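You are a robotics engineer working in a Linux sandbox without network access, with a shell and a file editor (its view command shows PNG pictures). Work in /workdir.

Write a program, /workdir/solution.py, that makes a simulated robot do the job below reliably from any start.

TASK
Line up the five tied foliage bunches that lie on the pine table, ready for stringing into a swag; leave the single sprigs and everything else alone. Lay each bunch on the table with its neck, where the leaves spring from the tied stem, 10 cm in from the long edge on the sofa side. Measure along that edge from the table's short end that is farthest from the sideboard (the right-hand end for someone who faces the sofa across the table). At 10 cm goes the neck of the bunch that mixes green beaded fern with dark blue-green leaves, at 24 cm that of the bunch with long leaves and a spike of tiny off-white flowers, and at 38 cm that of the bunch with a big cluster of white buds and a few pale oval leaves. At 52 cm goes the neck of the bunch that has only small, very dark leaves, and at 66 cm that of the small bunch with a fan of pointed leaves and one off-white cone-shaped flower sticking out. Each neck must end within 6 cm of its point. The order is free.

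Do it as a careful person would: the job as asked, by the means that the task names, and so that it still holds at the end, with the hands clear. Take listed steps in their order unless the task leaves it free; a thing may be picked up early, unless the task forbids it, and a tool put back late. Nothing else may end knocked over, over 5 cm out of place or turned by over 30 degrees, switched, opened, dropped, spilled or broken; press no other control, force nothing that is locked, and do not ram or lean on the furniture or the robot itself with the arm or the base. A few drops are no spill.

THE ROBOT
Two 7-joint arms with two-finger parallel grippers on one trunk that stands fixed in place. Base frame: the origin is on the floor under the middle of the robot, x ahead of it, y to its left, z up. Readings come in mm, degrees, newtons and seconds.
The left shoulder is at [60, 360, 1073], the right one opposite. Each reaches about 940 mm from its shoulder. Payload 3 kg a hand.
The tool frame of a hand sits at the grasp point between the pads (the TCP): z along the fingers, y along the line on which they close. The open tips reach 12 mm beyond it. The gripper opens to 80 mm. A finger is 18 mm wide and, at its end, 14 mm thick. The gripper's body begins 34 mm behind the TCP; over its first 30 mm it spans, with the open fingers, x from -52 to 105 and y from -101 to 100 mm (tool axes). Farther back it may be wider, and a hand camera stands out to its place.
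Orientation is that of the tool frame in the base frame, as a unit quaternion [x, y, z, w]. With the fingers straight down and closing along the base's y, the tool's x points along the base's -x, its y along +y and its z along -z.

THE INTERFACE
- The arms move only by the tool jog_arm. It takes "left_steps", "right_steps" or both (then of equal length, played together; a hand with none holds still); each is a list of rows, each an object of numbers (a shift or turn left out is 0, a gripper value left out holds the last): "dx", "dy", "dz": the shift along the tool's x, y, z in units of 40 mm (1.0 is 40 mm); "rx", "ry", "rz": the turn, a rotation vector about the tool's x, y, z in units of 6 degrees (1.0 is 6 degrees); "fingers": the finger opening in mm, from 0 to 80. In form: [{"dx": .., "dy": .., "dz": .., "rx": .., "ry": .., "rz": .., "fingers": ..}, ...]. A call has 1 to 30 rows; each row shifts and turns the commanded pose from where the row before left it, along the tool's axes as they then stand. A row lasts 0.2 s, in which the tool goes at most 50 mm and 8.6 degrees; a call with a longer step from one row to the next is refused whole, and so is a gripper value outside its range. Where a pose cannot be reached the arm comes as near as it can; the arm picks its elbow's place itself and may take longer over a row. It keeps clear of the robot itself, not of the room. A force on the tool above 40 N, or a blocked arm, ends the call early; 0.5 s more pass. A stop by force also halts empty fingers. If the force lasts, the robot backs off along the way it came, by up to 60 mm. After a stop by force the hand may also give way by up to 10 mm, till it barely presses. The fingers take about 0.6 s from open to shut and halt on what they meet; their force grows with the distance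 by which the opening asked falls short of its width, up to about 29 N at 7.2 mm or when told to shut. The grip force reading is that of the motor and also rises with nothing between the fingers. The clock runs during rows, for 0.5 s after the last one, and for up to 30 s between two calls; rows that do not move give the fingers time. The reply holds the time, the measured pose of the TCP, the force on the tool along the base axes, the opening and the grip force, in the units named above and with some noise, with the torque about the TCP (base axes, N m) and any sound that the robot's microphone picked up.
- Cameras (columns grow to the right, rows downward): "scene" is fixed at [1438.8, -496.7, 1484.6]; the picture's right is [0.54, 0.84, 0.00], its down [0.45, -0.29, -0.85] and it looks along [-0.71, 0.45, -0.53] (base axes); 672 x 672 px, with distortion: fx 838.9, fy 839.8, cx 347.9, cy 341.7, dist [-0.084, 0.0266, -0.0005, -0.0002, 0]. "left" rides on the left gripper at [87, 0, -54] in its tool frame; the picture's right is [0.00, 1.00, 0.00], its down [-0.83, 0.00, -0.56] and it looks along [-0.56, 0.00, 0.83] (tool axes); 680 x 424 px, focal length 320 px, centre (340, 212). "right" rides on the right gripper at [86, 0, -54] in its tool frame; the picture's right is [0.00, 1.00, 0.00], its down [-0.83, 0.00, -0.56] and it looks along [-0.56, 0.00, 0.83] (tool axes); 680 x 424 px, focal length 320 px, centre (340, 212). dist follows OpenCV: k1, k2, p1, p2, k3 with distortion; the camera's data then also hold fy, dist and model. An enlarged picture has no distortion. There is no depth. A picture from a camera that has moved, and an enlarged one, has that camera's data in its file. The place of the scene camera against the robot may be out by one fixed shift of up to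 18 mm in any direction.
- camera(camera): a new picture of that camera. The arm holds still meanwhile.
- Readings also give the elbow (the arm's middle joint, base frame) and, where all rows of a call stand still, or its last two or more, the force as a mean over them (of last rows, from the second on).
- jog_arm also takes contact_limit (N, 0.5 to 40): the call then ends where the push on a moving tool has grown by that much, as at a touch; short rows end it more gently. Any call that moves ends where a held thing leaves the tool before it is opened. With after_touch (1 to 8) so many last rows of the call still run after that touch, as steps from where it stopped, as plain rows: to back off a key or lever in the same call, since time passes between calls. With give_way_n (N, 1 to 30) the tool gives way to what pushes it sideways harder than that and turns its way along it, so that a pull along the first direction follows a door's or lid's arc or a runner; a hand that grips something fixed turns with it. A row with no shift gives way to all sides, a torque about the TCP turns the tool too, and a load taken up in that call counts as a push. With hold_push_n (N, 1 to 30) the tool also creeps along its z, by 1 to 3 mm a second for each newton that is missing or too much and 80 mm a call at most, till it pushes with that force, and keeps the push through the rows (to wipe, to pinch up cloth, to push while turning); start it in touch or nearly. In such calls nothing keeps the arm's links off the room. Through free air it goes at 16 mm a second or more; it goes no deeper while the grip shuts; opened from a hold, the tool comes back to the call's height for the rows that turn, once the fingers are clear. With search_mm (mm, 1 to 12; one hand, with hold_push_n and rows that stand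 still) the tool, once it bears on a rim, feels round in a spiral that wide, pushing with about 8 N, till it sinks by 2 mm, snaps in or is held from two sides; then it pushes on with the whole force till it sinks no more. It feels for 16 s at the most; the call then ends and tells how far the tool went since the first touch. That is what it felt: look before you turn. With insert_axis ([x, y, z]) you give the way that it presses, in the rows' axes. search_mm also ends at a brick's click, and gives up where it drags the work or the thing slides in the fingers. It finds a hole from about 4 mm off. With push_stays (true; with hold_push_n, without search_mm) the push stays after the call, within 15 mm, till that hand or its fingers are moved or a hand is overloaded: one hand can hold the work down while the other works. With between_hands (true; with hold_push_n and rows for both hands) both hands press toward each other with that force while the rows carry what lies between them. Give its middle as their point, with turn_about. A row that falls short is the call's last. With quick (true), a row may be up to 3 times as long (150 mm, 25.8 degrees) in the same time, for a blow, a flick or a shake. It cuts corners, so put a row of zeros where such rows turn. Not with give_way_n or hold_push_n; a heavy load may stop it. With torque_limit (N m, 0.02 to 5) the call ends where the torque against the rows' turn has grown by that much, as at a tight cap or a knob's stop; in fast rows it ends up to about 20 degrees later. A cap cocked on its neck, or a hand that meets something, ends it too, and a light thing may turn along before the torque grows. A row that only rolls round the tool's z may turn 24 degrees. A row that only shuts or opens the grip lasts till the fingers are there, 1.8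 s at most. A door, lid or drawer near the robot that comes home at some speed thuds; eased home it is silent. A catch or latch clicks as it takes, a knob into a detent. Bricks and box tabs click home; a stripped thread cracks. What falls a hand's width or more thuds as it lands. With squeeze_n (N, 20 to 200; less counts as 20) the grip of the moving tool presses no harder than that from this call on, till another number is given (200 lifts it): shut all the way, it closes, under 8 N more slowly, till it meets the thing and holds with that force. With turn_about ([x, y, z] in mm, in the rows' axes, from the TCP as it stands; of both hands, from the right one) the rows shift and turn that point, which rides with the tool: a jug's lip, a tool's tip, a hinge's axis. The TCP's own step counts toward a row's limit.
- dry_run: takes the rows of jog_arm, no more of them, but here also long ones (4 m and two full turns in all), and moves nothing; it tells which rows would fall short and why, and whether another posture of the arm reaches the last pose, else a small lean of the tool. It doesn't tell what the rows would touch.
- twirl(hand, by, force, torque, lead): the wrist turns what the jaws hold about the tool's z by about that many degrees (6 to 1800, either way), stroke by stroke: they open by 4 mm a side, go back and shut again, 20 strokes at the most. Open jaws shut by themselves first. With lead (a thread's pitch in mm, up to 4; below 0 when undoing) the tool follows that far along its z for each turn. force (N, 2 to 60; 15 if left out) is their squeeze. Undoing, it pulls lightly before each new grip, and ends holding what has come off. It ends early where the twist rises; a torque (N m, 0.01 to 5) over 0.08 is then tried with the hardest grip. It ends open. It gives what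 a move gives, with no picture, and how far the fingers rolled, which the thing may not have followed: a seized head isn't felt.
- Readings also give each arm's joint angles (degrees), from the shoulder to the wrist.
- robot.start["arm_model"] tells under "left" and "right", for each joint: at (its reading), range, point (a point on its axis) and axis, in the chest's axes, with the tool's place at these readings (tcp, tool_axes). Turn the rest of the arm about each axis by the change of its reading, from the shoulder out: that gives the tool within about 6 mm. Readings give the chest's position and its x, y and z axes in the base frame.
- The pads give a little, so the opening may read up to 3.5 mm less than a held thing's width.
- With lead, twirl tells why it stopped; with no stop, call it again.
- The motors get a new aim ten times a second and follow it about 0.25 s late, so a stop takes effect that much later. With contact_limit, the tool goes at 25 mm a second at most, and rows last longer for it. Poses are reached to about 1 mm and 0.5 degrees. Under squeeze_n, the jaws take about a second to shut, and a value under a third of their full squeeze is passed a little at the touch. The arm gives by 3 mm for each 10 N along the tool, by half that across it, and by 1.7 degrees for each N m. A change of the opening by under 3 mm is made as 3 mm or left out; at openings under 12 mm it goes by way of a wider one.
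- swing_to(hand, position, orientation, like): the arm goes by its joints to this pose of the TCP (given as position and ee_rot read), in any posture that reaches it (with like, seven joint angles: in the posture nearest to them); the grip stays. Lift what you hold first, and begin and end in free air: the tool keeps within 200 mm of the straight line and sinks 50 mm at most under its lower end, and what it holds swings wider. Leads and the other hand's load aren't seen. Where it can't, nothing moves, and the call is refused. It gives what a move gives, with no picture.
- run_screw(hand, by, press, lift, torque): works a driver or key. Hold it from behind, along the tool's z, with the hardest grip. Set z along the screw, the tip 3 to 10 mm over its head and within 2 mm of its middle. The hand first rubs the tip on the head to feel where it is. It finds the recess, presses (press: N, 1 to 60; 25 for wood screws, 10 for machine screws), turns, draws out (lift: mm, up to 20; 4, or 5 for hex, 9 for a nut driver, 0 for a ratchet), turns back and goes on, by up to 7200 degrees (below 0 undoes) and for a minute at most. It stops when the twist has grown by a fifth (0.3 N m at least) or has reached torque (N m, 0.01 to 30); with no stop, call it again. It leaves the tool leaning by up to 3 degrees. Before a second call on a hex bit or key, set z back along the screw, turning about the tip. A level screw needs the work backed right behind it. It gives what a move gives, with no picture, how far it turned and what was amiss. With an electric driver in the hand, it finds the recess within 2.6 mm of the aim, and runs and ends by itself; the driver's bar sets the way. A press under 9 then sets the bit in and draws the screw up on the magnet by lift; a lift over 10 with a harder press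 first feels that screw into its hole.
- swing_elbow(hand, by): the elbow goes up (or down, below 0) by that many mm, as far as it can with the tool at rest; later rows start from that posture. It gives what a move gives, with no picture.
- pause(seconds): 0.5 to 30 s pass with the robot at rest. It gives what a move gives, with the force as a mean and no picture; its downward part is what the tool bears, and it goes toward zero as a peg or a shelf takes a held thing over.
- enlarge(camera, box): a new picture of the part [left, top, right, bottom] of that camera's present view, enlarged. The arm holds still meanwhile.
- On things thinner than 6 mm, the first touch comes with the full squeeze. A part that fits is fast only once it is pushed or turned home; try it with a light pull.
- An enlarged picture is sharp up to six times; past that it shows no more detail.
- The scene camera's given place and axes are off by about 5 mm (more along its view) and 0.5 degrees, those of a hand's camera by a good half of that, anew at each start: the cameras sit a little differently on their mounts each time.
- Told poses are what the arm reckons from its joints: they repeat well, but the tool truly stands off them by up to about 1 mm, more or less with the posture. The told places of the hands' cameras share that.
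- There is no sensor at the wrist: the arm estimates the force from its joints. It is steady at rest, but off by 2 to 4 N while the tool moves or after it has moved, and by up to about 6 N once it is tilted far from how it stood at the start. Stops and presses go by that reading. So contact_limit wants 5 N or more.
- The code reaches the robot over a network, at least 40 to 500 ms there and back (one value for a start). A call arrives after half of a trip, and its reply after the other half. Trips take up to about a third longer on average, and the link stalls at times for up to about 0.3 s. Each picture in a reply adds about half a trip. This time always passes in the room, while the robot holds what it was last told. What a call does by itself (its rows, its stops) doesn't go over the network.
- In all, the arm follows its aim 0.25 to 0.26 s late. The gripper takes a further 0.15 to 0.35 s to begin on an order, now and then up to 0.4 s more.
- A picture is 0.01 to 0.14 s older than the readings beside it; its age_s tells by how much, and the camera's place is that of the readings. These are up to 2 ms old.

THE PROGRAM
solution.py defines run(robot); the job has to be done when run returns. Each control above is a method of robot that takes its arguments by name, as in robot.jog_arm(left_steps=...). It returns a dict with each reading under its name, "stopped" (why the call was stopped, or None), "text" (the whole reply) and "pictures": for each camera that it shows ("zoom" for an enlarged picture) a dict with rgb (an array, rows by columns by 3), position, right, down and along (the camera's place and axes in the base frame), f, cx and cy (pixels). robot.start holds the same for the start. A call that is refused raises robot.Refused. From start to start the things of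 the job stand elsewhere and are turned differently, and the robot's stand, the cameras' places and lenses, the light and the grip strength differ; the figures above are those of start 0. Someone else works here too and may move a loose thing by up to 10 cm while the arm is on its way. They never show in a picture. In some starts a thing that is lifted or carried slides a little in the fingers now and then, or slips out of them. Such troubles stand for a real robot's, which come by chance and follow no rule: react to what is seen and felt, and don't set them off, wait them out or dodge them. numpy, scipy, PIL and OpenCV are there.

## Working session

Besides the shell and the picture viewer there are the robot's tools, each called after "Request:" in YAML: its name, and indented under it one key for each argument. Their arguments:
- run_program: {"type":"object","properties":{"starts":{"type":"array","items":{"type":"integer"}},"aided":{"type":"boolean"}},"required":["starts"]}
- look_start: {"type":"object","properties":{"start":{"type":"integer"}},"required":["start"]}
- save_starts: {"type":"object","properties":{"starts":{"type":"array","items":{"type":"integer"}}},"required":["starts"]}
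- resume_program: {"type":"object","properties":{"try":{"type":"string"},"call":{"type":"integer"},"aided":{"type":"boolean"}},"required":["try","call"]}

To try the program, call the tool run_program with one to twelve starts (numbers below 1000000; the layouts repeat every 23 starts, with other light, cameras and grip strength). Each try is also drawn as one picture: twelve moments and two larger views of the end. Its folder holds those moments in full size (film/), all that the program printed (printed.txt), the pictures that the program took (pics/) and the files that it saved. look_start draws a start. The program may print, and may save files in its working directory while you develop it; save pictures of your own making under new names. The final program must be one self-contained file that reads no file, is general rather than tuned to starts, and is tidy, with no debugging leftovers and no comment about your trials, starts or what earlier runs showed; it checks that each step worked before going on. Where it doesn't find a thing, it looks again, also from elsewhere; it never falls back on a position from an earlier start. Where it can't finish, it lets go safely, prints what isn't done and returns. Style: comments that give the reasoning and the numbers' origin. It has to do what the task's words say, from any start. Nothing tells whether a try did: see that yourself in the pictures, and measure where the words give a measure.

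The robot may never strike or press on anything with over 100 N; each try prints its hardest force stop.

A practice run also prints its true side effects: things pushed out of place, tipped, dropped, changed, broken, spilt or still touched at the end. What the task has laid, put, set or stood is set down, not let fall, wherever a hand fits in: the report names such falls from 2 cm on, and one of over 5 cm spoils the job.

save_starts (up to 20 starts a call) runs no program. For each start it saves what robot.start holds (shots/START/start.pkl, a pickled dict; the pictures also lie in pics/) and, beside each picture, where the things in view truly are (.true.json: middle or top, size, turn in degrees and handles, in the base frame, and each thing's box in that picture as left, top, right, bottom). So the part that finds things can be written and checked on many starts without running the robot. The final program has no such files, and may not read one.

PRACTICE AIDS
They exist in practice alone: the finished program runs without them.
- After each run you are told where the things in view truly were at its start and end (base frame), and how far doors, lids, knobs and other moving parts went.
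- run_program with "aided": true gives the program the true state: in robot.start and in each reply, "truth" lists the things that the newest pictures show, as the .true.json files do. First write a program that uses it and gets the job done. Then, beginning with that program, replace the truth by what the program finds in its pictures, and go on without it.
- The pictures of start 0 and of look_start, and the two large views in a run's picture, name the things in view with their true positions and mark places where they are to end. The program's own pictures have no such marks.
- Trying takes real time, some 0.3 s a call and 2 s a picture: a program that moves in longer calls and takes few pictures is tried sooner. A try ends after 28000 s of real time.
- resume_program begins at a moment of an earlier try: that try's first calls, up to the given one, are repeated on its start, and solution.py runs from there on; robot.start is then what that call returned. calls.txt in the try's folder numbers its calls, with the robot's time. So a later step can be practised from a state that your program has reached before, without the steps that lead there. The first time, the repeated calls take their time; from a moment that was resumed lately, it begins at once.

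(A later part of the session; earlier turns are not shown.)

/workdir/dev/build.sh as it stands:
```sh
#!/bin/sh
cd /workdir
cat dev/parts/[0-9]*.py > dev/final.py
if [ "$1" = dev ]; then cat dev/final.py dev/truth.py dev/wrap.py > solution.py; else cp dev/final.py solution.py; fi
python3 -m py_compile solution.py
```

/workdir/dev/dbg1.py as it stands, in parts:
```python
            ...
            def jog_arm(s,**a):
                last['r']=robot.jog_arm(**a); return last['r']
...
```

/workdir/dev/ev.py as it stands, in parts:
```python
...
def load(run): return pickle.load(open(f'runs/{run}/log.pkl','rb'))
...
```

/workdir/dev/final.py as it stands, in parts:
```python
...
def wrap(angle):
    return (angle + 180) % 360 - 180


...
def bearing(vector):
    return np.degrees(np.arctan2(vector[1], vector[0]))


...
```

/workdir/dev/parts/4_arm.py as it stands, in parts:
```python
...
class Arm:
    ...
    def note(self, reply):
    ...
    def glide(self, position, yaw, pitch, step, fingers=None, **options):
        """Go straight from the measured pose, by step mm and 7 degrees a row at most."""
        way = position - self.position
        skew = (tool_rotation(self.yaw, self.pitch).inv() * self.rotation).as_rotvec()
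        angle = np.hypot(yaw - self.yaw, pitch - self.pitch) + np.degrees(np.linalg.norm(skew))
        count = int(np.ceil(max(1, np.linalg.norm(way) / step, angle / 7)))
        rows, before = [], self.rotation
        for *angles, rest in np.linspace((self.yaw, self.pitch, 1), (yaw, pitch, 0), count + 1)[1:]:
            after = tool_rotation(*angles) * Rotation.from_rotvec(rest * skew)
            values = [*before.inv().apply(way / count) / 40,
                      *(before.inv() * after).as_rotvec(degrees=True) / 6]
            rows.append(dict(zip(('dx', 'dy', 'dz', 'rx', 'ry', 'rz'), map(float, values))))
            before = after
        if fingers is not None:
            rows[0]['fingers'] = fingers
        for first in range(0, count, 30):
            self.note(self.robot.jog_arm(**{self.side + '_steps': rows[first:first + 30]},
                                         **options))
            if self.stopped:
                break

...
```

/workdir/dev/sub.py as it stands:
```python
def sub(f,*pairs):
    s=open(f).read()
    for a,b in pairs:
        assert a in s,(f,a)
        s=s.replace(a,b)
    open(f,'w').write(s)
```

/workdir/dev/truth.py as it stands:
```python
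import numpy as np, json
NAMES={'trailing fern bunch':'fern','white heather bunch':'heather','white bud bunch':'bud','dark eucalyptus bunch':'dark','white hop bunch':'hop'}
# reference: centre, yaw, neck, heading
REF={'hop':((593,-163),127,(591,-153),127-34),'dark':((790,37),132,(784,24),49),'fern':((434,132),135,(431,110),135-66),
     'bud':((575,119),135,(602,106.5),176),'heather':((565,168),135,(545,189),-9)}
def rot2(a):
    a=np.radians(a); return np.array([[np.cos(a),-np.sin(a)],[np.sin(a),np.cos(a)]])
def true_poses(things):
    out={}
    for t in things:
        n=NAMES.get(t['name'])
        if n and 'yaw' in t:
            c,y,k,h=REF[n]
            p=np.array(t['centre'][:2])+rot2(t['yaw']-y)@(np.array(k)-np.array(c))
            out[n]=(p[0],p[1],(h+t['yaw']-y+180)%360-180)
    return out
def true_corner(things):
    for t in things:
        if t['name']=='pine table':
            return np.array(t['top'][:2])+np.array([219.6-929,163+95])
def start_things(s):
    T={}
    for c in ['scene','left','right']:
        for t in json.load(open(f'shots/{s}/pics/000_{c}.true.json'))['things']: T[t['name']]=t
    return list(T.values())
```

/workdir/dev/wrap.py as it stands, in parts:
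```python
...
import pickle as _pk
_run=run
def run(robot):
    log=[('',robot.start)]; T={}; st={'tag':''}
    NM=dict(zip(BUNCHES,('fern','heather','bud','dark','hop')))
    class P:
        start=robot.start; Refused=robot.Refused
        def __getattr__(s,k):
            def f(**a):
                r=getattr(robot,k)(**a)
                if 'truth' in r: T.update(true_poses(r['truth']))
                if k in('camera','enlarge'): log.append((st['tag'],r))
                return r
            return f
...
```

Request:
run_program:
  starts: [1,3,8]
  aided: true

```text
start 1: the program ran to its end; ended at 327 s after 183 calls; force stops 0; side effects: none; picture: runs/016_start1/film.png
truly, at the start (base frame, mm): white hop bunch middle [584.0, -146.0, 725.0], turned 163.0 degrees; pine table top [964.0, -130.0, 720.0], turned 135.0 degrees; dark eucalyptus bunch middle [794.0, 43.0, 734.0], turned 60.0 degrees; white bud bunch middle [610.0, 84.0, 729.0], turned 135.0 degrees; trailing fern bunch middle [469.0, 97.0, 724.0], turned 135.0 degrees; white heather bunch middle [601.0, 133.0, 727.0], turned 135.0 degrees; main spray of the trailing fern bunch middle [528.0, 175.0, 724.0], turned to 1.3 degrees (shut 0.0, open 30.0); bead fern spray of the trailing fern bunch middle [509.0, 165.0, 728.0], turned to -0.4 degrees (shut 0.0, open 30.0); dark eucalyptus spray of the trailing fern bunch middle [474.0, 173.0, 732.0], turned to 1.3 degrees (shut 0.0, open 30.0); sage leaf spray of the white bud bunch middle [574.0, 116.0, 736.0], turned to 0.4 degrees (shut 0.0, open 30.0); leaf rosette of the white heather bunch middle [614.0, 124.0, 730.0], turned to -0.8 degrees (shut 0.0, open 30.0); main spray of the white bud bunch middle [518.0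, 100.0, 731.0], turned to 3.7 degrees (shut 0.0, open 30.0); willow leaf spray of the white heather bunch middle [685.0, 131.0, 728.0], turned to -0.2 degrees (shut 0.0, open 30.0); white bud spray of the white bud bunch middle [563.0, 67.0, 738.0], turned to -4.8 degrees (shut 0.0, open 30.0); main spray of the white heather bunch middle [687.0, 91.0, 729.0], turned to -0.3 degrees (shut 0.0, open 30.0); willow leaf spray of the white hop bunch middle [564.0, -90.0, 730.0], turned to -0.3 degrees (shut 0.0, open 30.0)
truly, at the end (base frame, mm): white hop bunch middle [783.0, -282.0, 725.0], turned 82.0 degrees; pine table top [964.0, -130.0, 720.0], turned 135.0 degrees; dark eucalyptus bunch middle [794.0, 43.0, 734.0], turned 60.0 degrees; white bud bunch middle [623.0, -65.0, 727.0], turned -2.0 degrees; trailing fern bunch middle [404.0, 144.0, 724.0], turned 119.0 degrees; white heather bunch middle [525.0, 29.0, 727.0], turned -171.0 degrees; white bud spray of the white bud bunch middle [646.0, -23.0, 740.0], turned to -4.8 degrees (shut 0.0, open 30.0); sage leaf spray of the white bud bunch middle [671.0, -65.0, 733.0], turned to -0.6 degrees (shut 0.0, open 30.0); main spray of the white bud bunch middle [701.0, -14.0, 731.0], turned to 1.4 degrees (shut 0.0, open 30.0); short piece of twine middle [584.0, -75.0, 721.0]; leaf rosette of the white heather bunch middle [539.0, 35.0, 730.0], turned to -1.2 degrees (shut 0.0, open 30.0); main spray of the white heather bunch middle [610.0, 74.0, 729.0], turned to -0.3 degrees (shut 0.0, open 30.0); willow leaf spray of the white heather bunch middle [576.0, 96.0, 728.0], turned to -0.2 degrees (shut 0.0, open 30.0); dark eucalyptus spray of the dark eucalyptus bunch middle [833.0, 19.0, 736.0], turned to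 -2.0 degrees (shut 0.0, open 30.0); main spray of the dark eucalyptus bunch middle [862.0, 5.0, 729.0], turned to 0.0 degrees (shut 0.0, open 30.0); twine offcut middle [851.0, -67.0, 721.0]
truly, parts that move: main spray of the trailing fern bunch turns from 0 (shut) to 30 (open) degrees: 1.3 at the start, -7.4 to 2.9 on the way, 1.6 at the end; bead fern spray of the trailing fern bunch turns from 0 (shut) to 30 (open) degrees: -0.4 at the start, -2.7 to 0.6 on the way, -0.2 at the end; dark eucalyptus spray of the trailing fern bunch turns from 0 (shut) to 30 (open) degrees: 1.3 at the start, -5.3 to 2 on the way, 1.5 at the end; sage leaf spray of the white bud bunch turns from 0 (shut) to 30 (open) degrees: 0.4 at the start, -0.7 to 1.1 on the way, -0.6 at the end; leaf rosette of the white heather bunch turns from 0 (shut) to 30 (open) degrees: -0.8 at the start, -2.3 to -0.8 on the way, -1.2 at the end; main spray of the white bud bunch turns from 0 (shut) to 30 (open) degrees: 3.7 at the start, -0.9 to 3.7 on the way, 1.4 at the end; willow leaf spray of the white heather bunch turns from 0 (shut) to 30 (open) degrees: -0.2 at the start, -5.7 to -0.2 on the way, -0.2 at the end; white bud spray of the white bud bunch turns from 0 (shut) to 30 (open) degrees: -4.8 at the start, -4.8 to -3.6 on the way, -4.8 at the end
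   cal right [-1.3  4.3] 715.4 720.3 [254. 123.] -45.2
Carry: cone flower bunch, right arm
   fit 0.91 (0.9 1.8 0) (1.1 -0.2 -3) f0 p0 h1.0 w4.8
Sweep: white bud bunch, right arm
Carry: white bud bunch, right arm
   fit 0.83 (0.1 1.9 -1) (-0.5 -1.7 -4) f0 p6 h0.2 w4.3
   survey hop 0.79 (-1.6 11.0 -4)
Carry: fern bunch, right arm
   fit 0.85 (-4.4 2.7 -1) (-0.9 -0.5 1) f0 p0 h0.8 w4.1
Carry: flower spike bunch, right arm
   fit 0.83 (-3.3 1.1 -2) (-1.7 -1.5 0) f0 p0 h1.4 w9.0
  That did not work: stopped in row 5 (right hand): the held thing left the tool; the commanded pose is now the measured one
Carry: flower spike bunch, right arm
   fit 0.85 (-3.1 0.3 -2) (-1.1 -1.3 0) f0 p6 h0.3 w8.3
   cal left [-2.3  3.4] 720.3 720.2 [254. 123.] -45.2
   survey hop 0.77 (-1.5 13.5 -3)
Carry: dark leaf bunch, left arm
 f180 p0 h118.9 w23.8
  That did not work: the left arm fell short of its aim
   survey hop 0.78 (-1.5 13.5 -3)
Done: the neck of the fern bunch is 4 mm from its point
Done: the neck of the flower spike bunch is 2 mm from its point
Done: the neck of the white bud bunch is 3 mm from its point
NOT DONE: the neck of the dark leaf bunch is 234 mm from its point
Done: the neck of the cone flower bunch is 15 mm from its point

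start 3: the program ran to its end; ended at 1443 s after 611 calls; force stops 0; side effects: none; picture: runs/016_start3/film.png
truly, at the start (base frame, mm): white hop bunch middle [687.0, -202.0, 725.0], turned 170.0 degrees; pine table top [1000.0, -165.0, 720.0], turned 135.0 degrees; dark eucalyptus bunch middle [875.0, 52.0, 734.0], turned 76.0 degrees; white bud bunch middle [645.0, 49.0, 729.0], turned 135.0 degrees; trailing fern bunch middle [504.0, 62.0, 724.0], turned 135.0 degrees; white heather bunch middle [636.0, 97.0, 727.0], turned 135.0 degrees; dark eucalyptus spray of the trailing fern bunch middle [510.0, 137.0, 732.0], turned to 1.3 degrees (shut 0.0, open 30.0); bead fern spray of the trailing fern bunch middle [545.0, 130.0, 728.0], turned to -0.4 degrees (shut 0.0, open 30.0); main spray of the trailing fern bunch middle [564.0, 140.0, 724.0], turned to 1.3 degrees (shut 0.0, open 30.0); white hop spray of the white hop bunch middle [603.0, -168.0, 732.0], turned to -0.6 degrees (shut 0.0, open 30.0); sage leaf spray of the white bud bunch middle [610.0, 80.0, 736.0], turned to 0.4 degrees (shut 0.0, open 30.0); main spray of the white bud bunch middle [553.0, 65.0, 731.0], turned to 3.7 degrees (shut 0.0, open 30.0); leaf rosette of the white heather bunch middle [649.0, 89.0, 730.0], turned to -0.8 degrees (shut 0.0, open 30.0); white bud spray of the white bud bunch middle [599.0, 32.0, 738.0], turned to -4.8 degrees (shut 0.0, open 30.0); willow leaf spray of the white hop bunch middle [661.0, -149.0, 730.0], turned to -0.4 degrees (shut 0.0, open 30.0); main spray of the white hop bunch middle [668.0, -150.0, 725.0], turned to 0.5 degrees (shut 0.0, open 30.0)
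truly, at the end (base frame, mm): white hop bunch middle [827.0, -318.0, 725.0], turned 80.0 degrees; pine table top [1000.0, -165.0, 720.0], turned 135.0 degrees; dark eucalyptus bunch middle [875.0, 52.0, 734.0], turned 76.0 degrees; white bud bunch middle [659.0, -97.0, 727.0], turned 8.0 degrees; trailing fern bunch middle [441.0, 104.0, 724.0], turned 120.0 degrees; white heather bunch middle [563.0, -10.0, 727.0], turned -171.0 degrees; white bud spray of the white bud bunch middle [675.0, -51.0, 740.0], turned to -4.9 degrees (shut 0.0, open 30.0); main spray of the white bud bunch middle [728.0, -34.0, 731.0], turned to 1.6 degrees (shut 0.0, open 30.0); sage leaf spray of the white bud bunch middle [707.0, -89.0, 733.0], turned to -0.7 degrees (shut 0.0, open 30.0); main spray of the white heather bunch middle [647.0, 36.0, 729.0], turned to -0.3 degrees (shut 0.0, open 30.0); leaf rosette of the white heather bunch middle [577.0, -5.0, 730.0], turned to -1.2 degrees (shut 0.0, open 30.0); willow leaf spray of the white heather bunch middle [613.0, 57.0, 728.0], turned to -0.2 degrees (shut 0.0, open 30.0); short piece of twine middle [618.0, -110.0, 721.0]; twine offcut middle [887.0, -102.0, 721.0]; main spray of the trailing fern bunch middle [519.0, 164.0, 724.0], turned to 1.2 degrees (shut 0.0, open 30.0); dark eucalyptus spray of the dark eucalyptus bunch middle [919.0, 40.0, 736.0], turned to -2.0 degrees (shut 0.0, open 30.0)
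truly, parts that move: dark eucalyptus spray of the trailing fern bunch turns from 0 (shut) to 30 (open) degrees: 1.3 at the start, -0.9 to 1.3 on the way, 1.2 at the end; bead fern spray of the trailing fern bunch turns from 0 (shut) to 30 (open) degrees: -0.4 at the start, -2.9 to -0.3 on the way, -0.4 at the end; main spray of the trailing fern bunch turns from 0 (shut) to 30 (open) degrees: 1.3 at the start, -4.1 to 1.4 on the way, 1.2 at the end; white hop spray of the white hop bunch turns from 0 (shut) to 30 (open) degrees: -0.6 at the start, -2.3 to -0.6 on the way, -1 at the end; sage leaf spray of the white bud bunch turns from 0 (shut) to 30 (open) degrees: 0.4 at the start, -0.8 to 1.2 on the way, -0.7 at the end; main spray of the white bud bunch turns from 0 (shut) to 30 (open) degrees: 3.7 at the start, -1.1 to 3.7 on the way, 1.6 at the end; leaf rosette of the white heather bunch turns from 0 (shut) to 30 (open) degrees: -0.8 at the start, -2.4 to -0.8 on the way, -1.2 at the end; white bud spray of the white bud bunch turns from 0 (shut) to 30 (open) degrees: -4.8 at the start, -4.9 to -3.6 on the way, -4.9 at the end
24.1
  That did not work: the left arm fell short of its aim
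Carry: dark leaf bunch, left arm
 f180 p30 h123.9 w24.4
  That did not work: the left arm fell short of its aim
Carry: dark leaf bunch, left arm
 f180 p18 h121.2 w23.5
  That did not work: the left arm fell short of its aim
Carry: dark leaf bunch, left arm
 f180 p24 h122.8 w24.1
  That did not work: the left arm fell short of its aim
Carry: dark leaf bunch, left arm
 f180 p30 h123.3 w24.4
  That did not work: the left arm fell short of its aim
Carry: dark leaf bunch, left arm
 f180 p18 h122.8 w24.1
  That did not work: the left arm fell short of its aim
Carry: dark leaf bunch, left arm
 f180 p24 h122.1 w24.4
  That did not work: the left arm fell short of its aim
Carry: dark leaf bunch, left arm
 f180 p30 h123.3 w23.8
  That did not work: the left arm fell short of its aim
Carry: dark leaf bunch, left arm
 f180 p18 h122.5 w24.4
  That did not work: the left arm fell short of its aim
Carry: dark leaf bunch, left arm
 f180 p24 h123.5 w24.4
  That did not work: the left arm fell short of its aim
Carry: dark leaf bunch, left arm
 f180 p30 h122.9 w24.4
  That did not work: the left arm fell short of its aim
Carry: dark leaf bunch, left arm
 f180 p18 h121.5 w24.1
  That did not work: the left arm fell short of its aim
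Carry: dark leaf bunch, left arm
 f180 p24 h122.3 w23.5
  That did not work: the left arm fell short of its aim
Carry: dark leaf bunch, left arm
 f180 p30 h121.6 w24.1
  That did not work: the left arm fell short of its aim
Carry: dark leaf bunch, left arm
 f180 p18 h123.5 w24.1
  That did not work: the left arm fell short of its aim
Carry: dark leaf bunch, left arm
 f180 p24 h122.2 w23.5
  That did not work: the left arm fell short of its aim
Carry: dark leaf bunch, left arm
 f180 p30 h123.8 w24.4
  That did not work: the left arm fell short of its aim
Carry: dark leaf bunch, left arm
 f180 p18 h122.5 w24.1
  That did not work: the left arm fell short of its aim
Carry: dark leaf bunch, left arm
 f180 p24 h122.7 w23.5
  That did not work: the left arm fell short of its aim
Carry: dark leaf bunch, left arm
 f180 p30 h121.4 w23.5
  That did not work: the left arm fell short of its aim
Done: the neck of the fern bunch is 2 mm from its point
Done: the neck of the flower spike bunch is 1 mm from its point
Done: the neck of the white bud bunch is 6 mm from its point
NOT DONE: the neck of the dark leaf bunch is 293 mm from its point
Done: the neck of the cone flower bunch is 9 mm from its point

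start 8: the program ran to its end; ended at 408 s after 234 calls; force stops 2, the hardest at 40 N; side effects: none; picture: runs/016_start8/film.png
truly, at the start (base frame, mm): white hop bunch middle [580.0, -127.0, 725.0], turned 168.0 degrees; pine table top [929.0, -95.0, 720.0], turned 135.0 degrees; dark eucalyptus bunch middle [866.0, 47.0, 734.0], turned 171.0 degrees; white bud bunch middle [575.0, 119.0, 729.0], turned 135.0 degrees; trailing fern bunch middle [434.0, 132.0, 724.0], turned 135.0 degrees; white heather bunch middle [565.0, 168.0, 727.0], turned 135.0 degrees; main spray of the trailing fern bunch middle [493.0, 211.0, 724.0], turned to 1.3 degrees (shut 0.0, open 30.0); bead fern spray of the trailing fern bunch middle [474.0, 200.0, 728.0], turned to -0.4 degrees (shut 0.0, open 30.0); sage leaf spray of the white bud bunch middle [539.0, 151.0, 736.0], turned to 0.4 degrees (shut 0.0, open 30.0); dark eucalyptus spray of the trailing fern bunch middle [439.0, 208.0, 732.0], turned to 1.3 degrees (shut 0.0, open 30.0); leaf rosette of the white heather bunch middle [578.0, 160.0, 730.0], turned to -0.8 degrees (shut 0.0, open 30.0); main spray of the white bud bunch middle [483.0, 135.0, 731.0], turned to 3.7 degrees (shut 0.0, open 30.0); willow leaf spray of the white heather bunch middle [650.0, 166.0, 728.0], turned to -0.2 degrees (shut 0.0, open 30.0); white bud spray of the white bud bunch middle [528.0, 103.0, 738.0], turned to -4.8 degrees (shut 0.0, open 30.0); main spray of the white heather bunch middle [652.0, 126.0, 729.0], turned to -0.3 degrees (shut 0.0, open 30.0); white hop spray of the white hop bunch middle [497.0, -89.0, 732.0], turned to -0.7 degrees (shut 0.0, open 30.0)
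truly, at the end (base frame, mm): white hop bunch middle [749.0, -250.0, 725.0], turned 84.0 degrees; pine table top [929.0, -95.0, 720.0], turned 135.0 degrees; dark eucalyptus bunch middle [866.0, 47.0, 734.0], turned 171.0 degrees; white bud bunch middle [585.0, -27.0, 727.0], turned 8.0 degrees; trailing fern bunch middle [368.0, 176.0, 724.0], turned 118.0 degrees; white heather bunch middle [487.0, 62.0, 727.0], turned -169.0 degrees; white bud spray of the white bud bunch middle [601.0, 19.0, 740.0], turned to -4.8 degrees (shut 0.0, open 30.0); sage leaf spray of the white bud bunch middle [632.0, -18.0, 733.0], turned to -0.6 degrees (shut 0.0, open 30.0); main spray of the white bud bunch middle [653.0, 37.0, 731.0], turned to 1.4 degrees (shut 0.0, open 30.0); short piece of twine middle [548.0, -42.0, 721.0]; leaf rosette of the white heather bunch middle [501.0, 67.0, 730.0], turned to -1.2 degrees (shut 0.0, open 30.0); main spray of the white heather bunch middle [570.0, 110.0, 729.0], turned to -0.3 degrees (shut 0.0, open 30.0); willow leaf spray of the white heather bunch middle [536.0, 131.0, 728.0], turned to -0.2 degrees (shut 0.0, open 30.0); twine offcut middle [816.0, -31.0, 721.0]; white hop spray of the white hop bunch middle [779.0, -164.0, 732.0], turned to -0.8 degrees (shut 0.0, open 30.0); main spray of the trailing fern bunch middle [448.0, 234.0, 724.0], turned to 1.2 degrees (shut 0.0, open 30.0)
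truly, parts that move: main spray of the trailing fern bunch turns from 0 (shut) to 30 (open) degrees: 1.3 at the start, -2.6 to 2.6 on the way, 1.2 at the end; bead fern spray of the trailing fern bunch turns from 0 (shut) to 30 (open) degrees: -0.4 at the start, -2.1 to 0.4 on the way, -0.4 at the end; sage leaf spray of the white bud bunch turns from 0 (shut) to 30 (open) degrees: 0.4 at the start, -0.7 to 1 on the way, -0.6 at the end; dark eucalyptus spray of the trailing fern bunch turns from 0 (shut) to 30 (open) degrees: 1.3 at the start, -0.8 to 1.3 on the way, 1.2 at the end; leaf rosette of the white heather bunch turns from 0 (shut) to 30 (open) degrees: -0.8 at the start, -2.4 to -0.8 on the way, -1.2 at the end; main spray of the white bud bunch turns from 0 (shut) to 30 (open) degrees: 3.7 at the start, -0.9 to 3.7 on the way, 1.4 at the end; willow leaf spray of the white heather bunch turns from 0 (shut) to 30 (open) degrees: -0.2 at the start, -5.7 to 0.5 on the way, -0.2 at the end; white bud spray of the white bud bunch turns from 0 (shut) to 30 (open) degrees: -4.8 at the start, -4.8 to -3.6 on the way, -4.8 at the end
   cal right [-0.1 -1. ] 716.5 720.2 [219. 156.] -45.1
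Carry: cone flower bunch, right arm
   fit 0.89 (-1.5 -5.6 0) (2.5 -0.1 -5) f0 p0 h0.6 w5.2
Sweep: white bud bunch, right arm
Carry: white bud bunch, right arm
   fit 0.77 (-2.8 -0.4 0) (1.4 -0.3 -3) f0 p6 h-0.1 w4.2
Carry: fern bunch, right arm
   fit 0.87 (-2.1 -1.9 -1) (1.4 -0.2 1) f0 p0 h0.9 w4.9
Carry: flower spike bunch, right arm
   fit 0.78 (1.7 3.3 -1) (0.6 -0.8 -1) f0 p0 h1.0 w9.4
   cal left [-1.1 -0.6] 720.2 720.5 [219. 156.] -45.1
Drag: dark leaf bunch, left arm
  That did not work: the left arm fell short of its aim
Drag: dark leaf bunch, left arm
  That did not work: the left arm fell short of its aim
Drag: dark leaf bunch, left arm
  That did not work: the left arm fell short of its aim
Drag: dark leaf bunch, left arm
  That did not work: the left arm fell short of its aim
Drag: dark leaf bunch, left arm
  That did not work: the left arm fell short of its aim
Drag: dark leaf bunch, left arm
  That did not work: the left arm fell short of its aim
Done: the neck of the fern bunch is 7 mm from its point
Done: the neck of the flower spike bunch is 5 mm from its point
Done: the neck of the white bud bunch is 1 mm from its point
NOT DONE: the neck of the dark leaf bunch is 268 mm from its point
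Done: the neck of the cone flower bunch is 6 mm from its point
```

```bash
cd /workdir && python3 - <<'EOF'
import sys; sys.path.insert(0,'dev')
from sub import sub
sub('dev/wrap.py',
("""                if k in('camera','enlarge'): log.append((st['tag'],r))
""","""                st['n']+=1
                if k in('camera','enlarge'): log.append((st['tag'],r))
                else:
                    sd='left' if ('left_steps' in a or a.get('hand')=='left') else 'right'
                    ax=Rotation.from_quat(r[sd+'_ee_rot']).as_matrix()
                    ex=[l for l in r['text'].split('\\n') if not l.startswith(('t:','left_','right_','chest'))]
                    jf.write('%d %s %s %s y%d p%d w%.1f J%s F%s %s\\n'%(st['n'],k[:3],sd[0],np.round(r[sd+'_position'],1).tolist(),wrap(bearing(ax[:2,1])-90),np.degrees(np.arctan2(ax[2,0],-ax[2,2])),r[sd+'_grip_width'],np.round(r[sd+'_joint angles']).astype(int).tolist(),np.round(r[sd+'_force']).astype(int).tolist(),' | '.join(ex))); jf.flush()
"""),
("st={'tag':''}","st={'tag':'','n':0}; jf=open('jog.txt','w')"),
("            def f(**a):\n                r=getattr(robot,k)(**a)","            def f(**a):\n                if st['n']>=MAXCALL: raise SystemExit\n                r=getattr(robot,k)(**a)"),
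("_run=run","_run=run; MAXCALL=10000"))
EOF
grep -n "" runs/016_start8/calls.txt | sed -n 130,160p; python3 - <<'EOF'
import pickle,numpy as np
s=pickle.load(open('/workdir/shots/1/start.pkl','rb'))
for side in('left','right'):
    m=s['arm_model'][side]
    print(side,[(k,v) for k,v in m.items() if k not in('joints',)] if isinstance(m,dict) else m)
    if 'joints' in m:
        for j in m['joints']: print(j)
EOF
```

```text
130:130 203.9 s jog_arm
131:131 203.9 s enlarge
132:132 204.0 s enlarge
133:133 205.4 s jog_arm
134:134 205.4 s enlarge
135:135 205.5 s enlarge
136:136 210.5 s jog_arm
137:137 214.6 s jog_arm
138:138 217.3 s jog_arm
139:139 218.5 s jog_arm
140:140 224.4 s jog_arm
141:141 225.2 s jog_arm
142:142 225.2 s camera
143:143 226.4 s jog_arm
144:144 227.3 s jog_arm
145:145 231.7 s jog_arm
146:146 231.7 s enlarge
147:147 231.8 s enlarge
148:148 233.2 s jog_arm
149:149 233.2 s enlarge
150:150 233.3 s enlarge
151:151 237.9 s jog_arm
152:152 244.5 s jog_arm
153:153 246.0 s jog_arm
154:154 248.6 s jog_arm
155:155 249.4 s jog_arm
156:156 254.4 s swing_to
157:157 257.8 s jog_arm
158:158 257.9 s enlarge
159:159 257.9 s enlarge
160:160 259.5 s jog_arm
left [('at', [3.91, -2.85, 6.15, 131.49, 0.33, 51.38, 9.74]), ('range', [[-164.0, 164.0], [-99.0, 99.0], [-164.0, 164.0], [6.0, 174.0], [-164.0, 164.0], [-33.0, 179.0], [-209.0, 119.0]]), ('point', [[60.0, 360.0, 0.0], [60.0, 360.0, 0.0], [44.3, 361.1, 315.6], [125.5, 346.7, 319.7], [471.6, 286.2, 144.3], [471.6, 286.2, 144.3], [558.3, 271.3, 37.2]]), ('axis', [[0.0, 0.0, -1.0], [0.0682, 0.9977, 0.0], [0.0495, -0.0034, -0.9988], [0.1746, 0.9846, 0.0053], [-0.7695, 0.1331, 0.6246], [0.171, 0.9853, 0.0008], [0.0005, -0.0009, 1.0]]), ('slides', [False, False, False, False, False, False, False]), ('tcp', [558.2, 271.4, -62.8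]), ('tool_axes', [[-1.0, 0.0018, 0.0005], [0.0018, 1.0, 0.0009], [-0.0005, 0.0009, -1.0]])]
right [('at', [4.82, 3.92, -0.66, 124.42, 0.08, 51.63, 4.09]), ('range', [[-164.0, 164.0], [-99.0, 99.0], [-164.0, 164.0], [6.0, 174.0], [-164.0, 164.0], [-33.0, 179.0], [-209.0, 119.0]]), ('point', [[60.0, -360.0, 0.0], [60.0, -360.0, 0.0], [81.5, -358.2, 315.3], [163.6, -352.2, 309.6], [515.1, -326.8, 136.1], [515.1, -326.8, 136.1], [602.9, -320.5, 29.2]]), ('axis', [[0.0, 0.0, 1.0], [-0.084, 0.9965, 0.0], [0.0681, 0.0057, 0.9977], [-0.0725, 0.9974, -0.0008], [0.7823, 0.0564, -0.6203], [-0.0716, 0.9974, 0.0004], [0.0005, 0.0004, -1.0]]), ('slides', [False, False, False, False, False, False, False]), ('tcp', [602.9, -320.4, -70.8]), ('tool_axes', [[-1.0, -0.0003, -0.0005], [-0.0003, 1.0, 0.0004], [0.0005, 0.0004, -1.0]])]
```

```bash
cd /workdir && sed -i 's/MAXCALL=10000/MAXCALL=70/' dev/wrap.py && sh dev/build.sh dev && sed -i 's/MAXCALL=70/MAXCALL=10000/' dev/wrap.py
```

```text
(no output)
```

Request:
resume_program:
  try: "016_start8"
  call: 135
  aided: true

```text
start 8: the program ran to its end; ended at 348 s after 70 calls; force stops 2, the hardest at 40 N; side effects: none; picture: runs/017_start8/film.png
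truly, at the start (base frame, mm): white hop bunch middle [580.0, -127.0, 725.0], turned 168.0 degrees; pine table top [929.0, -95.0, 720.0], turned 135.0 degrees; dark eucalyptus bunch middle [866.0, 47.0, 734.0], turned 171.0 degrees; white bud bunch middle [575.0, 119.0, 729.0], turned 135.0 degrees; trailing fern bunch middle [434.0, 132.0, 724.0], turned 135.0 degrees; white heather bunch middle [565.0, 168.0, 727.0], turned 135.0 degrees; main spray of the trailing fern bunch middle [493.0, 211.0, 724.0], turned to 1.3 degrees (shut 0.0, open 30.0); bead fern spray of the trailing fern bunch middle [474.0, 200.0, 728.0], turned to -0.4 degrees (shut 0.0, open 30.0); sage leaf spray of the white bud bunch middle [539.0, 151.0, 736.0], turned to 0.4 degrees (shut 0.0, open 30.0); dark eucalyptus spray of the trailing fern bunch middle [439.0, 208.0, 732.0], turned to 1.3 degrees (shut 0.0, open 30.0); leaf rosette of the white heather bunch middle [578.0, 160.0, 730.0], turned to -0.8 degrees (shut 0.0, open 30.0); main spray of the white bud bunch middle [483.0, 135.0, 731.0], turned to 3.7 degrees (shut 0.0, open 30.0); willow leaf spray of the white heather bunch middle [650.0, 166.0, 728.0], turned to -0.2 degrees (shut 0.0, open 30.0); white bud spray of the white bud bunch middle [528.0, 103.0, 738.0], turned to -4.8 degrees (shut 0.0, open 30.0); main spray of the white heather bunch middle [652.0, 126.0, 729.0], turned to -0.3 degrees (shut 0.0, open 30.0); white hop spray of the white hop bunch middle [497.0, -89.0, 732.0], turned to -0.7 degrees (shut 0.0, open 30.0)
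truly, at the end (base frame, mm): white hop bunch middle [749.0, -250.0, 725.0], turned 84.0 degrees; pine table top [929.0, -95.0, 720.0], turned 135.0 degrees; dark eucalyptus bunch middle [866.0, 47.0, 734.0], turned 171.0 degrees; white bud bunch middle [585.0, -27.0, 727.0], turned 8.0 degrees; trailing fern bunch middle [368.0, 176.0, 724.0], turned 118.0 degrees; white heather bunch middle [487.0, 62.0, 727.0], turned -169.0 degrees; dark eucalyptus spray of the trailing fern bunch middle [396.0, 247.0, 732.0], turned to 1.2 degrees (shut 0.0, open 30.0)
truly, parts that move: main spray of the trailing fern bunch turns from 0 (shut) to 30 (open) degrees: 1.3 at the start, -2.6 to 2.6 on the way, 1.2 at the end; bead fern spray of the trailing fern bunch turns from 0 (shut) to 30 (open) degrees: -0.4 at the start, -2.1 to 0.4 on the way, -0.4 at the end; sage leaf spray of the white bud bunch turns from 0 (shut) to 30 (open) degrees: 0.4 at the start, -0.7 to 1 on the way, -0.6 at the end; dark eucalyptus spray of the trailing fern bunch turns from 0 (shut) to 30 (open) degrees: 1.3 at the start, -0.8 to 1.3 on the way, 1.2 at the end; leaf rosette of the white heather bunch turns from 0 (shut) to 30 (open) degrees: -0.8 at the start, -2.4 to -0.8 on the way, -1.2 at the end; main spray of the white bud bunch turns from 0 (shut) to 30 (open) degrees: 3.7 at the start, -0.9 to 3.7 on the way, 1.4 at the end; willow leaf spray of the white heather bunch turns from 0 (shut) to 30 (open) degrees: -0.2 at the start, -5.7 to 0.5 on the way, -0.2 at the end; white bud spray of the white bud bunch turns from 0 (shut) to 30 (open) degrees: -4.8 at the start, -4.8 to -3.6 on the way, -4.8 at the end
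   cal left [-1.3  0.2] 718.6 720.4 [220. 157.] -45.0
Drag: dark leaf bunch, left arm
  That did not work: the left arm fell short of its aim
Drag: dark leaf bunch, left arm
  That did not work: the left arm fell short of its aim
Drag: dark leaf bunch, left arm
  That did not work: the left arm fell short of its aim
Drag: dark leaf bunch, left arm
  That did not work: the left arm fell short of its aim
```

```bash
cd /workdir && cat runs/017_start8/jog.txt | cut -c1-330
```

```text
1 jog r [590.5, 4.5, 1073.1] y44 p0 w79.8 J[50, 18, -17, 96, 6, 68, -14] F[-2, 0, 0] right joints allow a turn about the tool's z of: [140.0, -200.0] | stops so far: 2, the hardest at 40 N
2 jog r [382.6, -559.7, 1047.1] y0 p0 w79.8 J[14, -38, -43, 150, -28, 63, -9] F[-2, 0, 1] right joints allow a turn about the tool's z of: [200.0, -230.0] | stops so far: 2, the hardest at 40 N
3 jog r [379.4, -560.3, 1049.6] y0 p0 w79.8 J[14, -39, -43, 149, -28, 65, -9] F[-1, 0, 0] right joints allow a turn about the tool's z of: [200.0, -230.0] | stops so far: 2, the hardest at 40 N
4 jog l [520.7, 118.7, 1086.0] y0 p33 w80.1 J[24, 15, -2, 95, 12, 102, 21] F[2, 2, -1] left joints allow a turn about the tool's z of: [230.0, -100.0] | stops so far: 2, the hardest at 40 N
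6 jog l [523.2, -10.2, 1087.2] y0 p34 w80.1 J[30, 28, 3, 77, 17, 105, 33] F[2, 2, -1] left joints allow a turn about the tool's z of: [250.0, -90.0] | stops so far: 2, the hardest at 40 N
8 jog l [523.0, -9.3, 1087.2] y0 p0 w80.1 J[36, 7, 3, 107, 0, 66, 39] F[1, 2, -1] left joints allow a turn about the tool's z of: [250.0, -80.0] | stops so far: 2, the hardest at 40 N
9 jog l [612.6, 28.4, 1104.3] y45 p0 w80.1 J[34, 16, -3, 93, 1, 71, 75] F[1, 1, 0] left joints allow a turn about the tool's z of: [290.0, -40.0] | stops so far: 2, the hardest at 40 N
12 jog l [590.1, 5.8, 1073.0] y45 p24 w80.1 J[30, 20, -3, 92, 25, 78, 65] F[2, 2, 0] left joints allow a turn about the tool's z of: [280.0, -50.0] | stops so far: 2, the hardest at 40 N
15 jog l [590.1, 6.1, 1072.8] y44 p0 w80.1 J[38, 15, -5, 98, 2, 66, 78] F[1, 0, -1] left joints allow a turn about the tool's z of: [290.0, -40.0] | stops so far: 2, the hardest at 40 N
16 jog l [569.7, 370.4, 851.1] y-43 p0 w24.1 J[8, 16, -8, 136, 4, 29, -48] F[2, 2, 0] left joints allow a turn about the tool's z of: [200.0, -200.0] | stops so far: 2, the hardest at 40 N
17 jog l [571.5, 368.9, 786.1] y-43 p0 w24.1 J[8, 26, -7, 134, 9, 21, -51] F[-1, 1, 0] left joints allow a turn about the tool's z of: [210.0, -210.0] | stops so far: 2, the hardest at 40 N
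18 jog l [571.3, 370.4, 732.4] y-43 p0 w24.1 J[5, 34, -5, 131, 10, 16, -52] F[0, 2, 1] left joints allow a turn about the tool's z of: [210.0, -210.0] | stops so far: 2, the hardest at 40 N | stopped in row 24 (left hand): the force on the tool changed by as much as was asked; the commanded pose now lies on the row's line, as fa
19 jog l [572.4, 369.8, 747.9] y-43 p0 w24.1 J[6, 32, -6, 132, 10, 17, -52] F[2, 1, 1] left joints allow a turn about the tool's z of: [210.0, -210.0] | stops so far: 2, the hardest at 40 N
21 jog l [571.9, 370.1, 773.6] y-43 p0 w24.1 J[7, 28, -6, 133, 9, 20, -51] F[2, 1, -1] left joints allow a turn about the tool's z of: [210.0, -210.0] | stops so far: 2, the hardest at 40 N
22 jog l [572.0, 369.4, 852.2] y-43 p0 w24.1 J[8, 16, -9, 135, 5, 29, -48] F[1, 1, -1] left joints allow a turn about the tool's z of: [200.0, -200.0] | stops so far: 2, the hardest at 40 N
23 jog l [613.4, 26.2, 1105.0] y45 p0 w80.1 J[35, 17, -4, 91, 1, 73, 76] F[1, 1, -1] left joints allow a turn about the tool's z of: [290.0, -40.0] | stops so far: 2, the hardest at 40 N
26 jog l [592.2, 5.6, 1075.1] y44 p25 w80.1 J[27, 20, -1, 91, 25, 78, 64] F[1, 2, -1] left joints allow a turn about the tool's z of: [280.0, -60.0] | stops so far: 2, the hardest at 40 N
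29 jog l [592.4, 5.9, 1074.7] y44 p0 w80.1 J[37, 16, -3, 97, 1, 68, 78] F[1, 3, -2] left joints allow a turn about the tool's z of: [290.0, -40.0] | stops so far: 2, the hardest at 40 N
30 jog l [768.4, 105.7, 886.3] y-163 p0 w0.0 J[6, 51, 20, 71, -18, 61, -135] F[0, 1, 0] left joints allow a turn about the tool's z of: [80.0, -280.0] | stops so far: 2, the hardest at 40 N
31 jog l [798.5, 123.1, 855.9] y162 p0 w0.0 J[4, 60, 24, 60, -24, 64, -171] F[1, 1, 0] left joints allow a turn about the tool's z of: [40.0, -310.0] | stops so far: 2, the hardest at 40 N
32 jog l [798.9, 123.4, 855.5] y110 p0 w0.0 J[-16, 89, 86, 57, -88, 87, -209] F[1, 3, -1] left hand out of reach, approached as far as the arm can: row 8 (row 8: joint 7 at its end (1 is at the shoulder); short by 0.0 mm and 4.0 degrees) | left joints allow a turn about the tool's z of: [0.0, -320.0] | stops so far: 2, the harde
33 jog l [798.7, 122.8, 855.2] y110 p0 w0.0 J[-16, 89, 86, 57, -88, 88, -209] F[1, 3, -1] left hand out of reach, approached as far as the arm can: row 1 (row 1: joint 7 at its end (1 is at the shoulder); short by 0.0 mm and 7.0 degrees) | left joints allow a turn about the tool's z of: [0.0, -320.0] | stops so far: 2, the harde
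34 swi l [380.5, 559.7, 1050.0] y0 p0 w0.0 J[1, -34, -31, 150, -19, 61, -16] F[2, 1, -1] stops so far: 2, the hardest at 40 N
35 jog l [613.3, 27.4, 1106.8] y45 p0 w79.8 J[23, 16, 9, 92, -3, 72, 78] F[1, 1, -1] left joints allow a turn about the tool's z of: [290.0, -40.0] | stops so far: 2, the hardest at 40 N
38 jog l [591.9, 6.1, 1076.4] y44 p24 w79.8 J[16, 20, 13, 91, 20, 77, 67] F[1, 3, -2] left joints allow a turn about the tool's z of: [320.0, -50.0] | stops so far: 2, the hardest at 40 N
41 jog l [591.6, 6.2, 1075.7] y45 p0 w79.8 J[25, 16, 10, 97, -2, 67, 80] F[1, 2, 0] left joints allow a turn about the tool's z of: [320.0, -40.0] | stops so far: 2, the hardest at 40 N
42 jog l [770.3, 107.6, 887.5] y-163 p0 w0.0 J[0, 53, 30, 70, -26, 63, -132] F[1, 1, -1] left joints allow a turn about the tool's z of: [80.0, -270.0] | stops so far: 2, the hardest at 40 N
43 jog l [799.7, 125.0, 855.3] y161 p0 w0.0 J[-1, 63, 33, 59, -32, 66, -168] F[2, 0, -1] left joints allow a turn about the tool's z of: [40.0, -310.0] | stops so far: 2, the hardest at 40 N
44 jog l [799.9, 124.8, 855.7] y111 p0 w0.0 J[-14, 81, 73, 57, -74, 81, -209] F[1, 1, -1] left hand out of reach, approached as far as the arm can: row 8 (row 8: joint 7 at its end (1 is at the shoulder); short by 0.0 mm and 5.0 degrees) | left joints allow a turn about the tool's z of: [0.0, -330.0] | stops so far: 2, the harde
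45 jog l [799.4, 125.1, 855.6] y110 p0 w0.0 J[-16, 89, 86, 57, -87, 87, -209] F[2, 2, -2] left hand out of reach, approached as far as the arm can: row 1 (row 1: joint 7 at its end (1 is at the shoulder); short by 0.0 mm and 6.0 degrees) | left joints allow a turn about the tool's z of: [0.0, -320.0] | stops so far: 2, the harde
46 swi l [380.0, 559.8, 1050.6] y0 p0 w0.0 J[1, -34, -31, 150, -19, 61, -16] F[1, 1, 0] stops so far: 2, the hardest at 40 N
47 jog l [700.6, 8.0, 1104.2] y45 p0 w80.1 J[27, 36, 3, 62, -2, 83, 75] F[1, 2, -1] left joints allow a turn about the tool's z of: [300.0, -50.0] | stops so far: 2, the hardest at 40 N
50 jog l [679.5, -10.2, 1075.7] y45 p25 w80.1 J[18, 41, 10, 60, 17, 88, 70] F[2, 1, -1] left joints allow a turn about the tool's z of: [300.0, -50.0] | stops so far: 2, the hardest at 40 N
53 jog l [680.7, -9.6, 1075.6] y45 p0 w80.1 J[28, 33, 3, 70, -2, 76, 77] F[1, 1, 1] left joints allow a turn about the tool's z of: [300.0, -50.0] | stops so far: 2, the hardest at 40 N
54 jog l [783.3, 104.4, 887.5] y-163 p0 w0.0 J[1, 57, 30, 64, -27, 65, -132] F[0, 1, -2] left joints allow a turn about the tool's z of: [80.0, -270.0] | stops so far: 2, the hardest at 40 N
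55 jog l [800.0, 123.8, 855.8] y162 p0 w0.0 J[-1, 63, 33, 59, -32, 66, -168] F[0, 1, 0] left joints allow a turn about the tool's z of: [40.0, -310.0] | stops so far: 2, the hardest at 40 N
56 jog l [798.9, 122.9, 855.2] y111 p0 w0.0 J[-15, 81, 74, 57, -74, 81, -209] F[1, 1, -1] left hand out of reach, approached as far as the arm can: row 8 (row 8: joint 7 at its end (1 is at the shoulder); short by 0.0 mm and 5.0 degrees) | left joints allow a turn about the tool's z of: [0.0, -330.0] | stops so far: 2, the harde
57 jog l [799.3, 123.3, 855.2] y110 p0 w0.0 J[-16, 88, 85, 56, -85, 86, -209] F[1, 1, -1] left hand out of reach, approached as far as the arm can: row 1 (row 1: joint 7 at its end (1 is at the shoulder); short by 0.0 mm and 6.0 degrees) | left joints allow a turn about the tool's z of: [0.0, -330.0] | stops so far: 2, the harde
58 swi l [379.6, 559.3, 1050.3] y0 p0 w0.0 J[1, -34, -31, 150, -19, 61, -16] F[1, 1, 1] stops so far: 2, the hardest at 40 N
59 jog l [698.7, 7.1, 1105.5] y45 p0 w80.1 J[27, 36, 3, 62, -2, 82, 75] F[1, 1, -1] left joints allow a turn about the tool's z of: [300.0, -50.0] | stops so far: 2, the hardest at 40 N
62 jog l [680.0, -9.5, 1074.5] y44 p24 w80.1 J[18, 41, 10, 59, 17, 89, 70] F[2, 2, -2] left joints allow a turn about the tool's z of: [290.0, -50.0] | stops so far: 2, the hardest at 40 N
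65 jog l [680.0, -9.3, 1074.4] y44 p0 w80.1 J[28, 33, 3, 71, -2, 76, 76] F[1, 0, 0] left joints allow a turn about the tool's z of: [300.0, -50.0] | stops so far: 2, the hardest at 40 N
66 jog l [781.0, 103.5, 885.9] y-163 p0 w0.0 J[1, 56, 30, 65, -27, 65, -132] F[1, 1, 0] left joints allow a turn about the tool's z of: [80.0, -270.0] | stops so far: 2, the hardest at 40 N
67 jog l [798.1, 123.4, 853.8] y162 p0 w0.0 J[-1, 63, 33, 60, -32, 66, -167] F[1, 2, -1] left joints allow a turn about the tool's z of: [40.0, -310.0] | stops so far: 2, the hardest at 40 N
68 jog l [797.9, 123.4, 853.8] y110 p0 w0.0 J[-16, 88, 85, 57, -86, 87, -209] F[1, 1, 1] left hand out of reach, approached as far as the arm can: row 8 (row 8: joint 7 at its end (1 is at the shoulder); short by 0.0 mm and 4.0 degrees) | left joints allow a turn about the tool's z of: [0.0, -330.0] | stops so far: 2, the hardes
69 jog l [797.8, 122.9, 853.8] y110 p0 w0.0 J[-16, 88, 85, 57, -86, 87, -209] F[1, 1, 1] left hand out of reach, approached as far as the arm can: row 1 (row 1: joint 7 at its end (1 is at the shoulder); short by 0.0 mm and 7.0 degrees) | left joints allow a turn about the tool's z of: [0.0, -330.0] | stops so far: 2, the hardes
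70 swi l [379.8, 560.1, 1049.7] y0 p0 w0.0 J[1, -34, -31, 150, -19, 61, -16] F[2, 2, 1] stops so far: 2, the hardest at 40 N
```

```bash
cd /workdir && python3 - <<'EOF'
import sys; sys.path.insert(0,'dev')
from sub import sub
sub('dev/parts/4_arm.py',
("""        for first in range(0, count, 30):
            self.note(self.robot.jog_arm(**{self.side + '_steps': rows[first:first + 30]},
""","""        # 25 rows turn by less than 180 degrees, so the count of the yaw stays unambiguous.
        for first in range(0, count, 25):
            self.note(self.robot.jog_arm(**{self.side + '_steps': rows[first:first + 25]},
"""))
sub('dev/wrap.py',("""if not l.startswith(('t:','left_','right_','chest'))]""","""if not l.startswith(('t:','left_','right_','chest','stops so','left joints','right joints'))]"""),
("' | '.join(ex)))","' | '.join(ex)[:150]+(' STOPS'+r['text'].split('stops so far:')[1][:3] if 'stops so far' in r['text'] else '')))"))
EOF
sh dev/build.sh dev
```

```text
(no output)
```

Request:
run_program:
  starts: [8]
  aided: true

```text
start 8: the program ran to its end; ended at 387 s after 245 calls; force stops 1, the hardest at 40 N; side effects: none; picture: runs/018_start8/film.png
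truly, at the start (base frame, mm): white hop bunch middle [580.0, -127.0, 725.0], turned 168.0 degrees; pine table top [929.0, -95.0, 720.0], turned 135.0 degrees; dark eucalyptus bunch middle [866.0, 47.0, 734.0], turned 171.0 degrees; white bud bunch middle [575.0, 119.0, 729.0], turned 135.0 degrees; trailing fern bunch middle [434.0, 132.0, 724.0], turned 135.0 degrees; white heather bunch middle [565.0, 168.0, 727.0], turned 135.0 degrees; main spray of the trailing fern bunch middle [493.0, 211.0, 724.0], turned to 1.3 degrees (shut 0.0, open 30.0); bead fern spray of the trailing fern bunch middle [474.0, 200.0, 728.0], turned to -0.4 degrees (shut 0.0, open 30.0); sage leaf spray of the white bud bunch middle [539.0, 151.0, 736.0], turned to 0.4 degrees (shut 0.0, open 30.0); dark eucalyptus spray of the trailing fern bunch middle [439.0, 208.0, 732.0], turned to 1.3 degrees (shut 0.0, open 30.0); leaf rosette of the white heather bunch middle [578.0, 160.0, 730.0], turned to -0.8 degrees (shut 0.0, open 30.0); main spray of the white bud bunch middle [483.0, 135.0, 731.0], turned to 3.7 degrees (shut 0.0, open 30.0); willow leaf spray of the white heather bunch middle [650.0, 166.0, 728.0], turned to -0.2 degrees (shut 0.0, open 30.0); white bud spray of the white bud bunch middle [528.0, 103.0, 738.0], turned to -4.8 degrees (shut 0.0, open 30.0); main spray of the white heather bunch middle [652.0, 126.0, 729.0], turned to -0.3 degrees (shut 0.0, open 30.0); white hop spray of the white hop bunch middle [497.0, -89.0, 732.0], turned to -0.7 degrees (shut 0.0, open 30.0)
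truly, at the end (base frame, mm): white hop bunch middle [750.0, -247.0, 725.0], turned 82.0 degrees; pine table top [929.0, -95.0, 720.0], turned 135.0 degrees; dark eucalyptus bunch middle [665.0, -127.0, 734.0], turned 124.0 degrees; white bud bunch middle [586.0, -24.0, 727.0], turned 8.0 degrees; trailing fern bunch middle [369.0, 178.0, 724.0], turned 118.0 degrees; white heather bunch middle [491.0, 64.0, 727.0], turned -170.0 degrees; white bud spray of the white bud bunch middle [601.0, 22.0, 740.0], turned to -4.8 degrees (shut 0.0, open 30.0); sage leaf spray of the white bud bunch middle [633.0, -16.0, 733.0], turned to -0.6 degrees (shut 0.0, open 30.0); main spray of the white bud bunch middle [654.0, 40.0, 731.0], turned to 1.4 degrees (shut 0.0, open 30.0); short piece of twine middle [548.0, -41.0, 721.0]; leaf rosette of the white heather bunch middle [505.0, 70.0, 730.0], turned to -1.2 degrees (shut 0.0, open 30.0); main spray of the white heather bunch middle [575.0, 111.0, 729.0], turned to -0.3 degrees (shut 0.0, open 30.0); willow leaf spray of the white heather bunch middle [542.0, 132.0, 728.0], turned to -0.2 degrees (shut 0.0, open 30.0); dark eucalyptus spray of the dark eucalyptus bunch middle [703.0, -103.0, 736.0], turned to -2.0 degrees (shut 0.0, open 30.0); main spray of the dark eucalyptus bunch middle [728.0, -83.0, 729.0], turned to -0.0 degrees (shut 0.0, open 30.0); twine offcut middle [816.0, -31.0, 721.0]
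truly, parts that move: main spray of the trailing fern bunch turns from 0 (shut) to 30 (open) degrees: 1.3 at the start, -3.1 to 5.2 on the way, 1.3 at the end; bead fern spray of the trailing fern bunch turns from 0 (shut) to 30 (open) degrees: -0.4 at the start, -2.3 to 1.7 on the way, -0.4 at the end; sage leaf spray of the white bud bunch turns from 0 (shut) to 30 (open) degrees: 0.4 at the start, -0.8 to 1.2 on the way, -0.6 at the end; dark eucalyptus spray of the trailing fern bunch turns from 0 (shut) to 30 (open) degrees: 1.3 at the start, -0.6 to 2.5 on the way, 1.2 at the end; leaf rosette of the white heather bunch turns from 0 (shut) to 30 (open) degrees: -0.8 at the start, -2.2 to -0.8 on the way, -1.2 at the end; main spray of the white bud bunch turns from 0 (shut) to 30 (open) degrees: 3.7 at the start, -1 to 3.7 on the way, 1.4 at the end; willow leaf spray of the white heather bunch turns from 0 (shut) to 30 (open) degrees: -0.2 at the start, -5.7 to 0.4 on the way, -0.2 at the end; white bud spray of the white bud bunch turns from 0 (shut) to 30 (open) degrees: -4.8 at the start, -4.8 to -3.7 on the way, -4.8 at the end
   cal right [-0.1 -1.7] 724.6 720.3 [220. 158.] -45.0
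Carry: cone flower bunch, right arm
   fit 0.88 (-1.1 -5.1 0) (1.8 -0.0 -5) f0 p0 h0.9 w4.9
Sweep: white bud bunch, right arm
Carry: white bud bunch, right arm
   fit 0.72 (-2.2 1.8 -1) (-0.8 -0.3 -1) f0 p6 h1.4 w4.2
Carry: fern bunch, right arm
   fit 0.79 (-2.6 -1.2 -1) (0.9 -0.6 1) f0 p0 h1.0 w4.9
Carry: flower spike bunch, right arm
   fit 0.75 (0.4 3.8 -2) (-1.3 -1.0 -2) f0 p0 h0.3 w8.8
  That did not work: stopped in row 5 (right hand): the held thing left the tool; the commanded pose is now the measured one
Carry: flower spike bunch, right arm
   fit 0.80 (-0.3 2.0 -2) (-1.8 -1.4 -2) f0 p6 h1.0 w8.8
   cal left [-1.2 -0.6] 720.3 720.1 [219. 158.] -45.0
Drag: dark leaf bunch, left arm
Drag: dark leaf bunch, left arm
Drag: dark leaf bunch, left arm
Carry: dark leaf bunch, left arm
   fit 0.88 (-0.3 5.7 -1) (1.7 -0.1 4) f180 p0 h1.2 w5.9
Done: the neck of the fern bunch is 5 mm from its point
Done: the neck of the flower spike bunch is 2 mm from its point
Done: the neck of the white bud bunch is 3 mm from its point
Done: the neck of the dark leaf bunch is 4 mm from its point
Done: the neck of the cone flower bunch is 8 mm from its point
```

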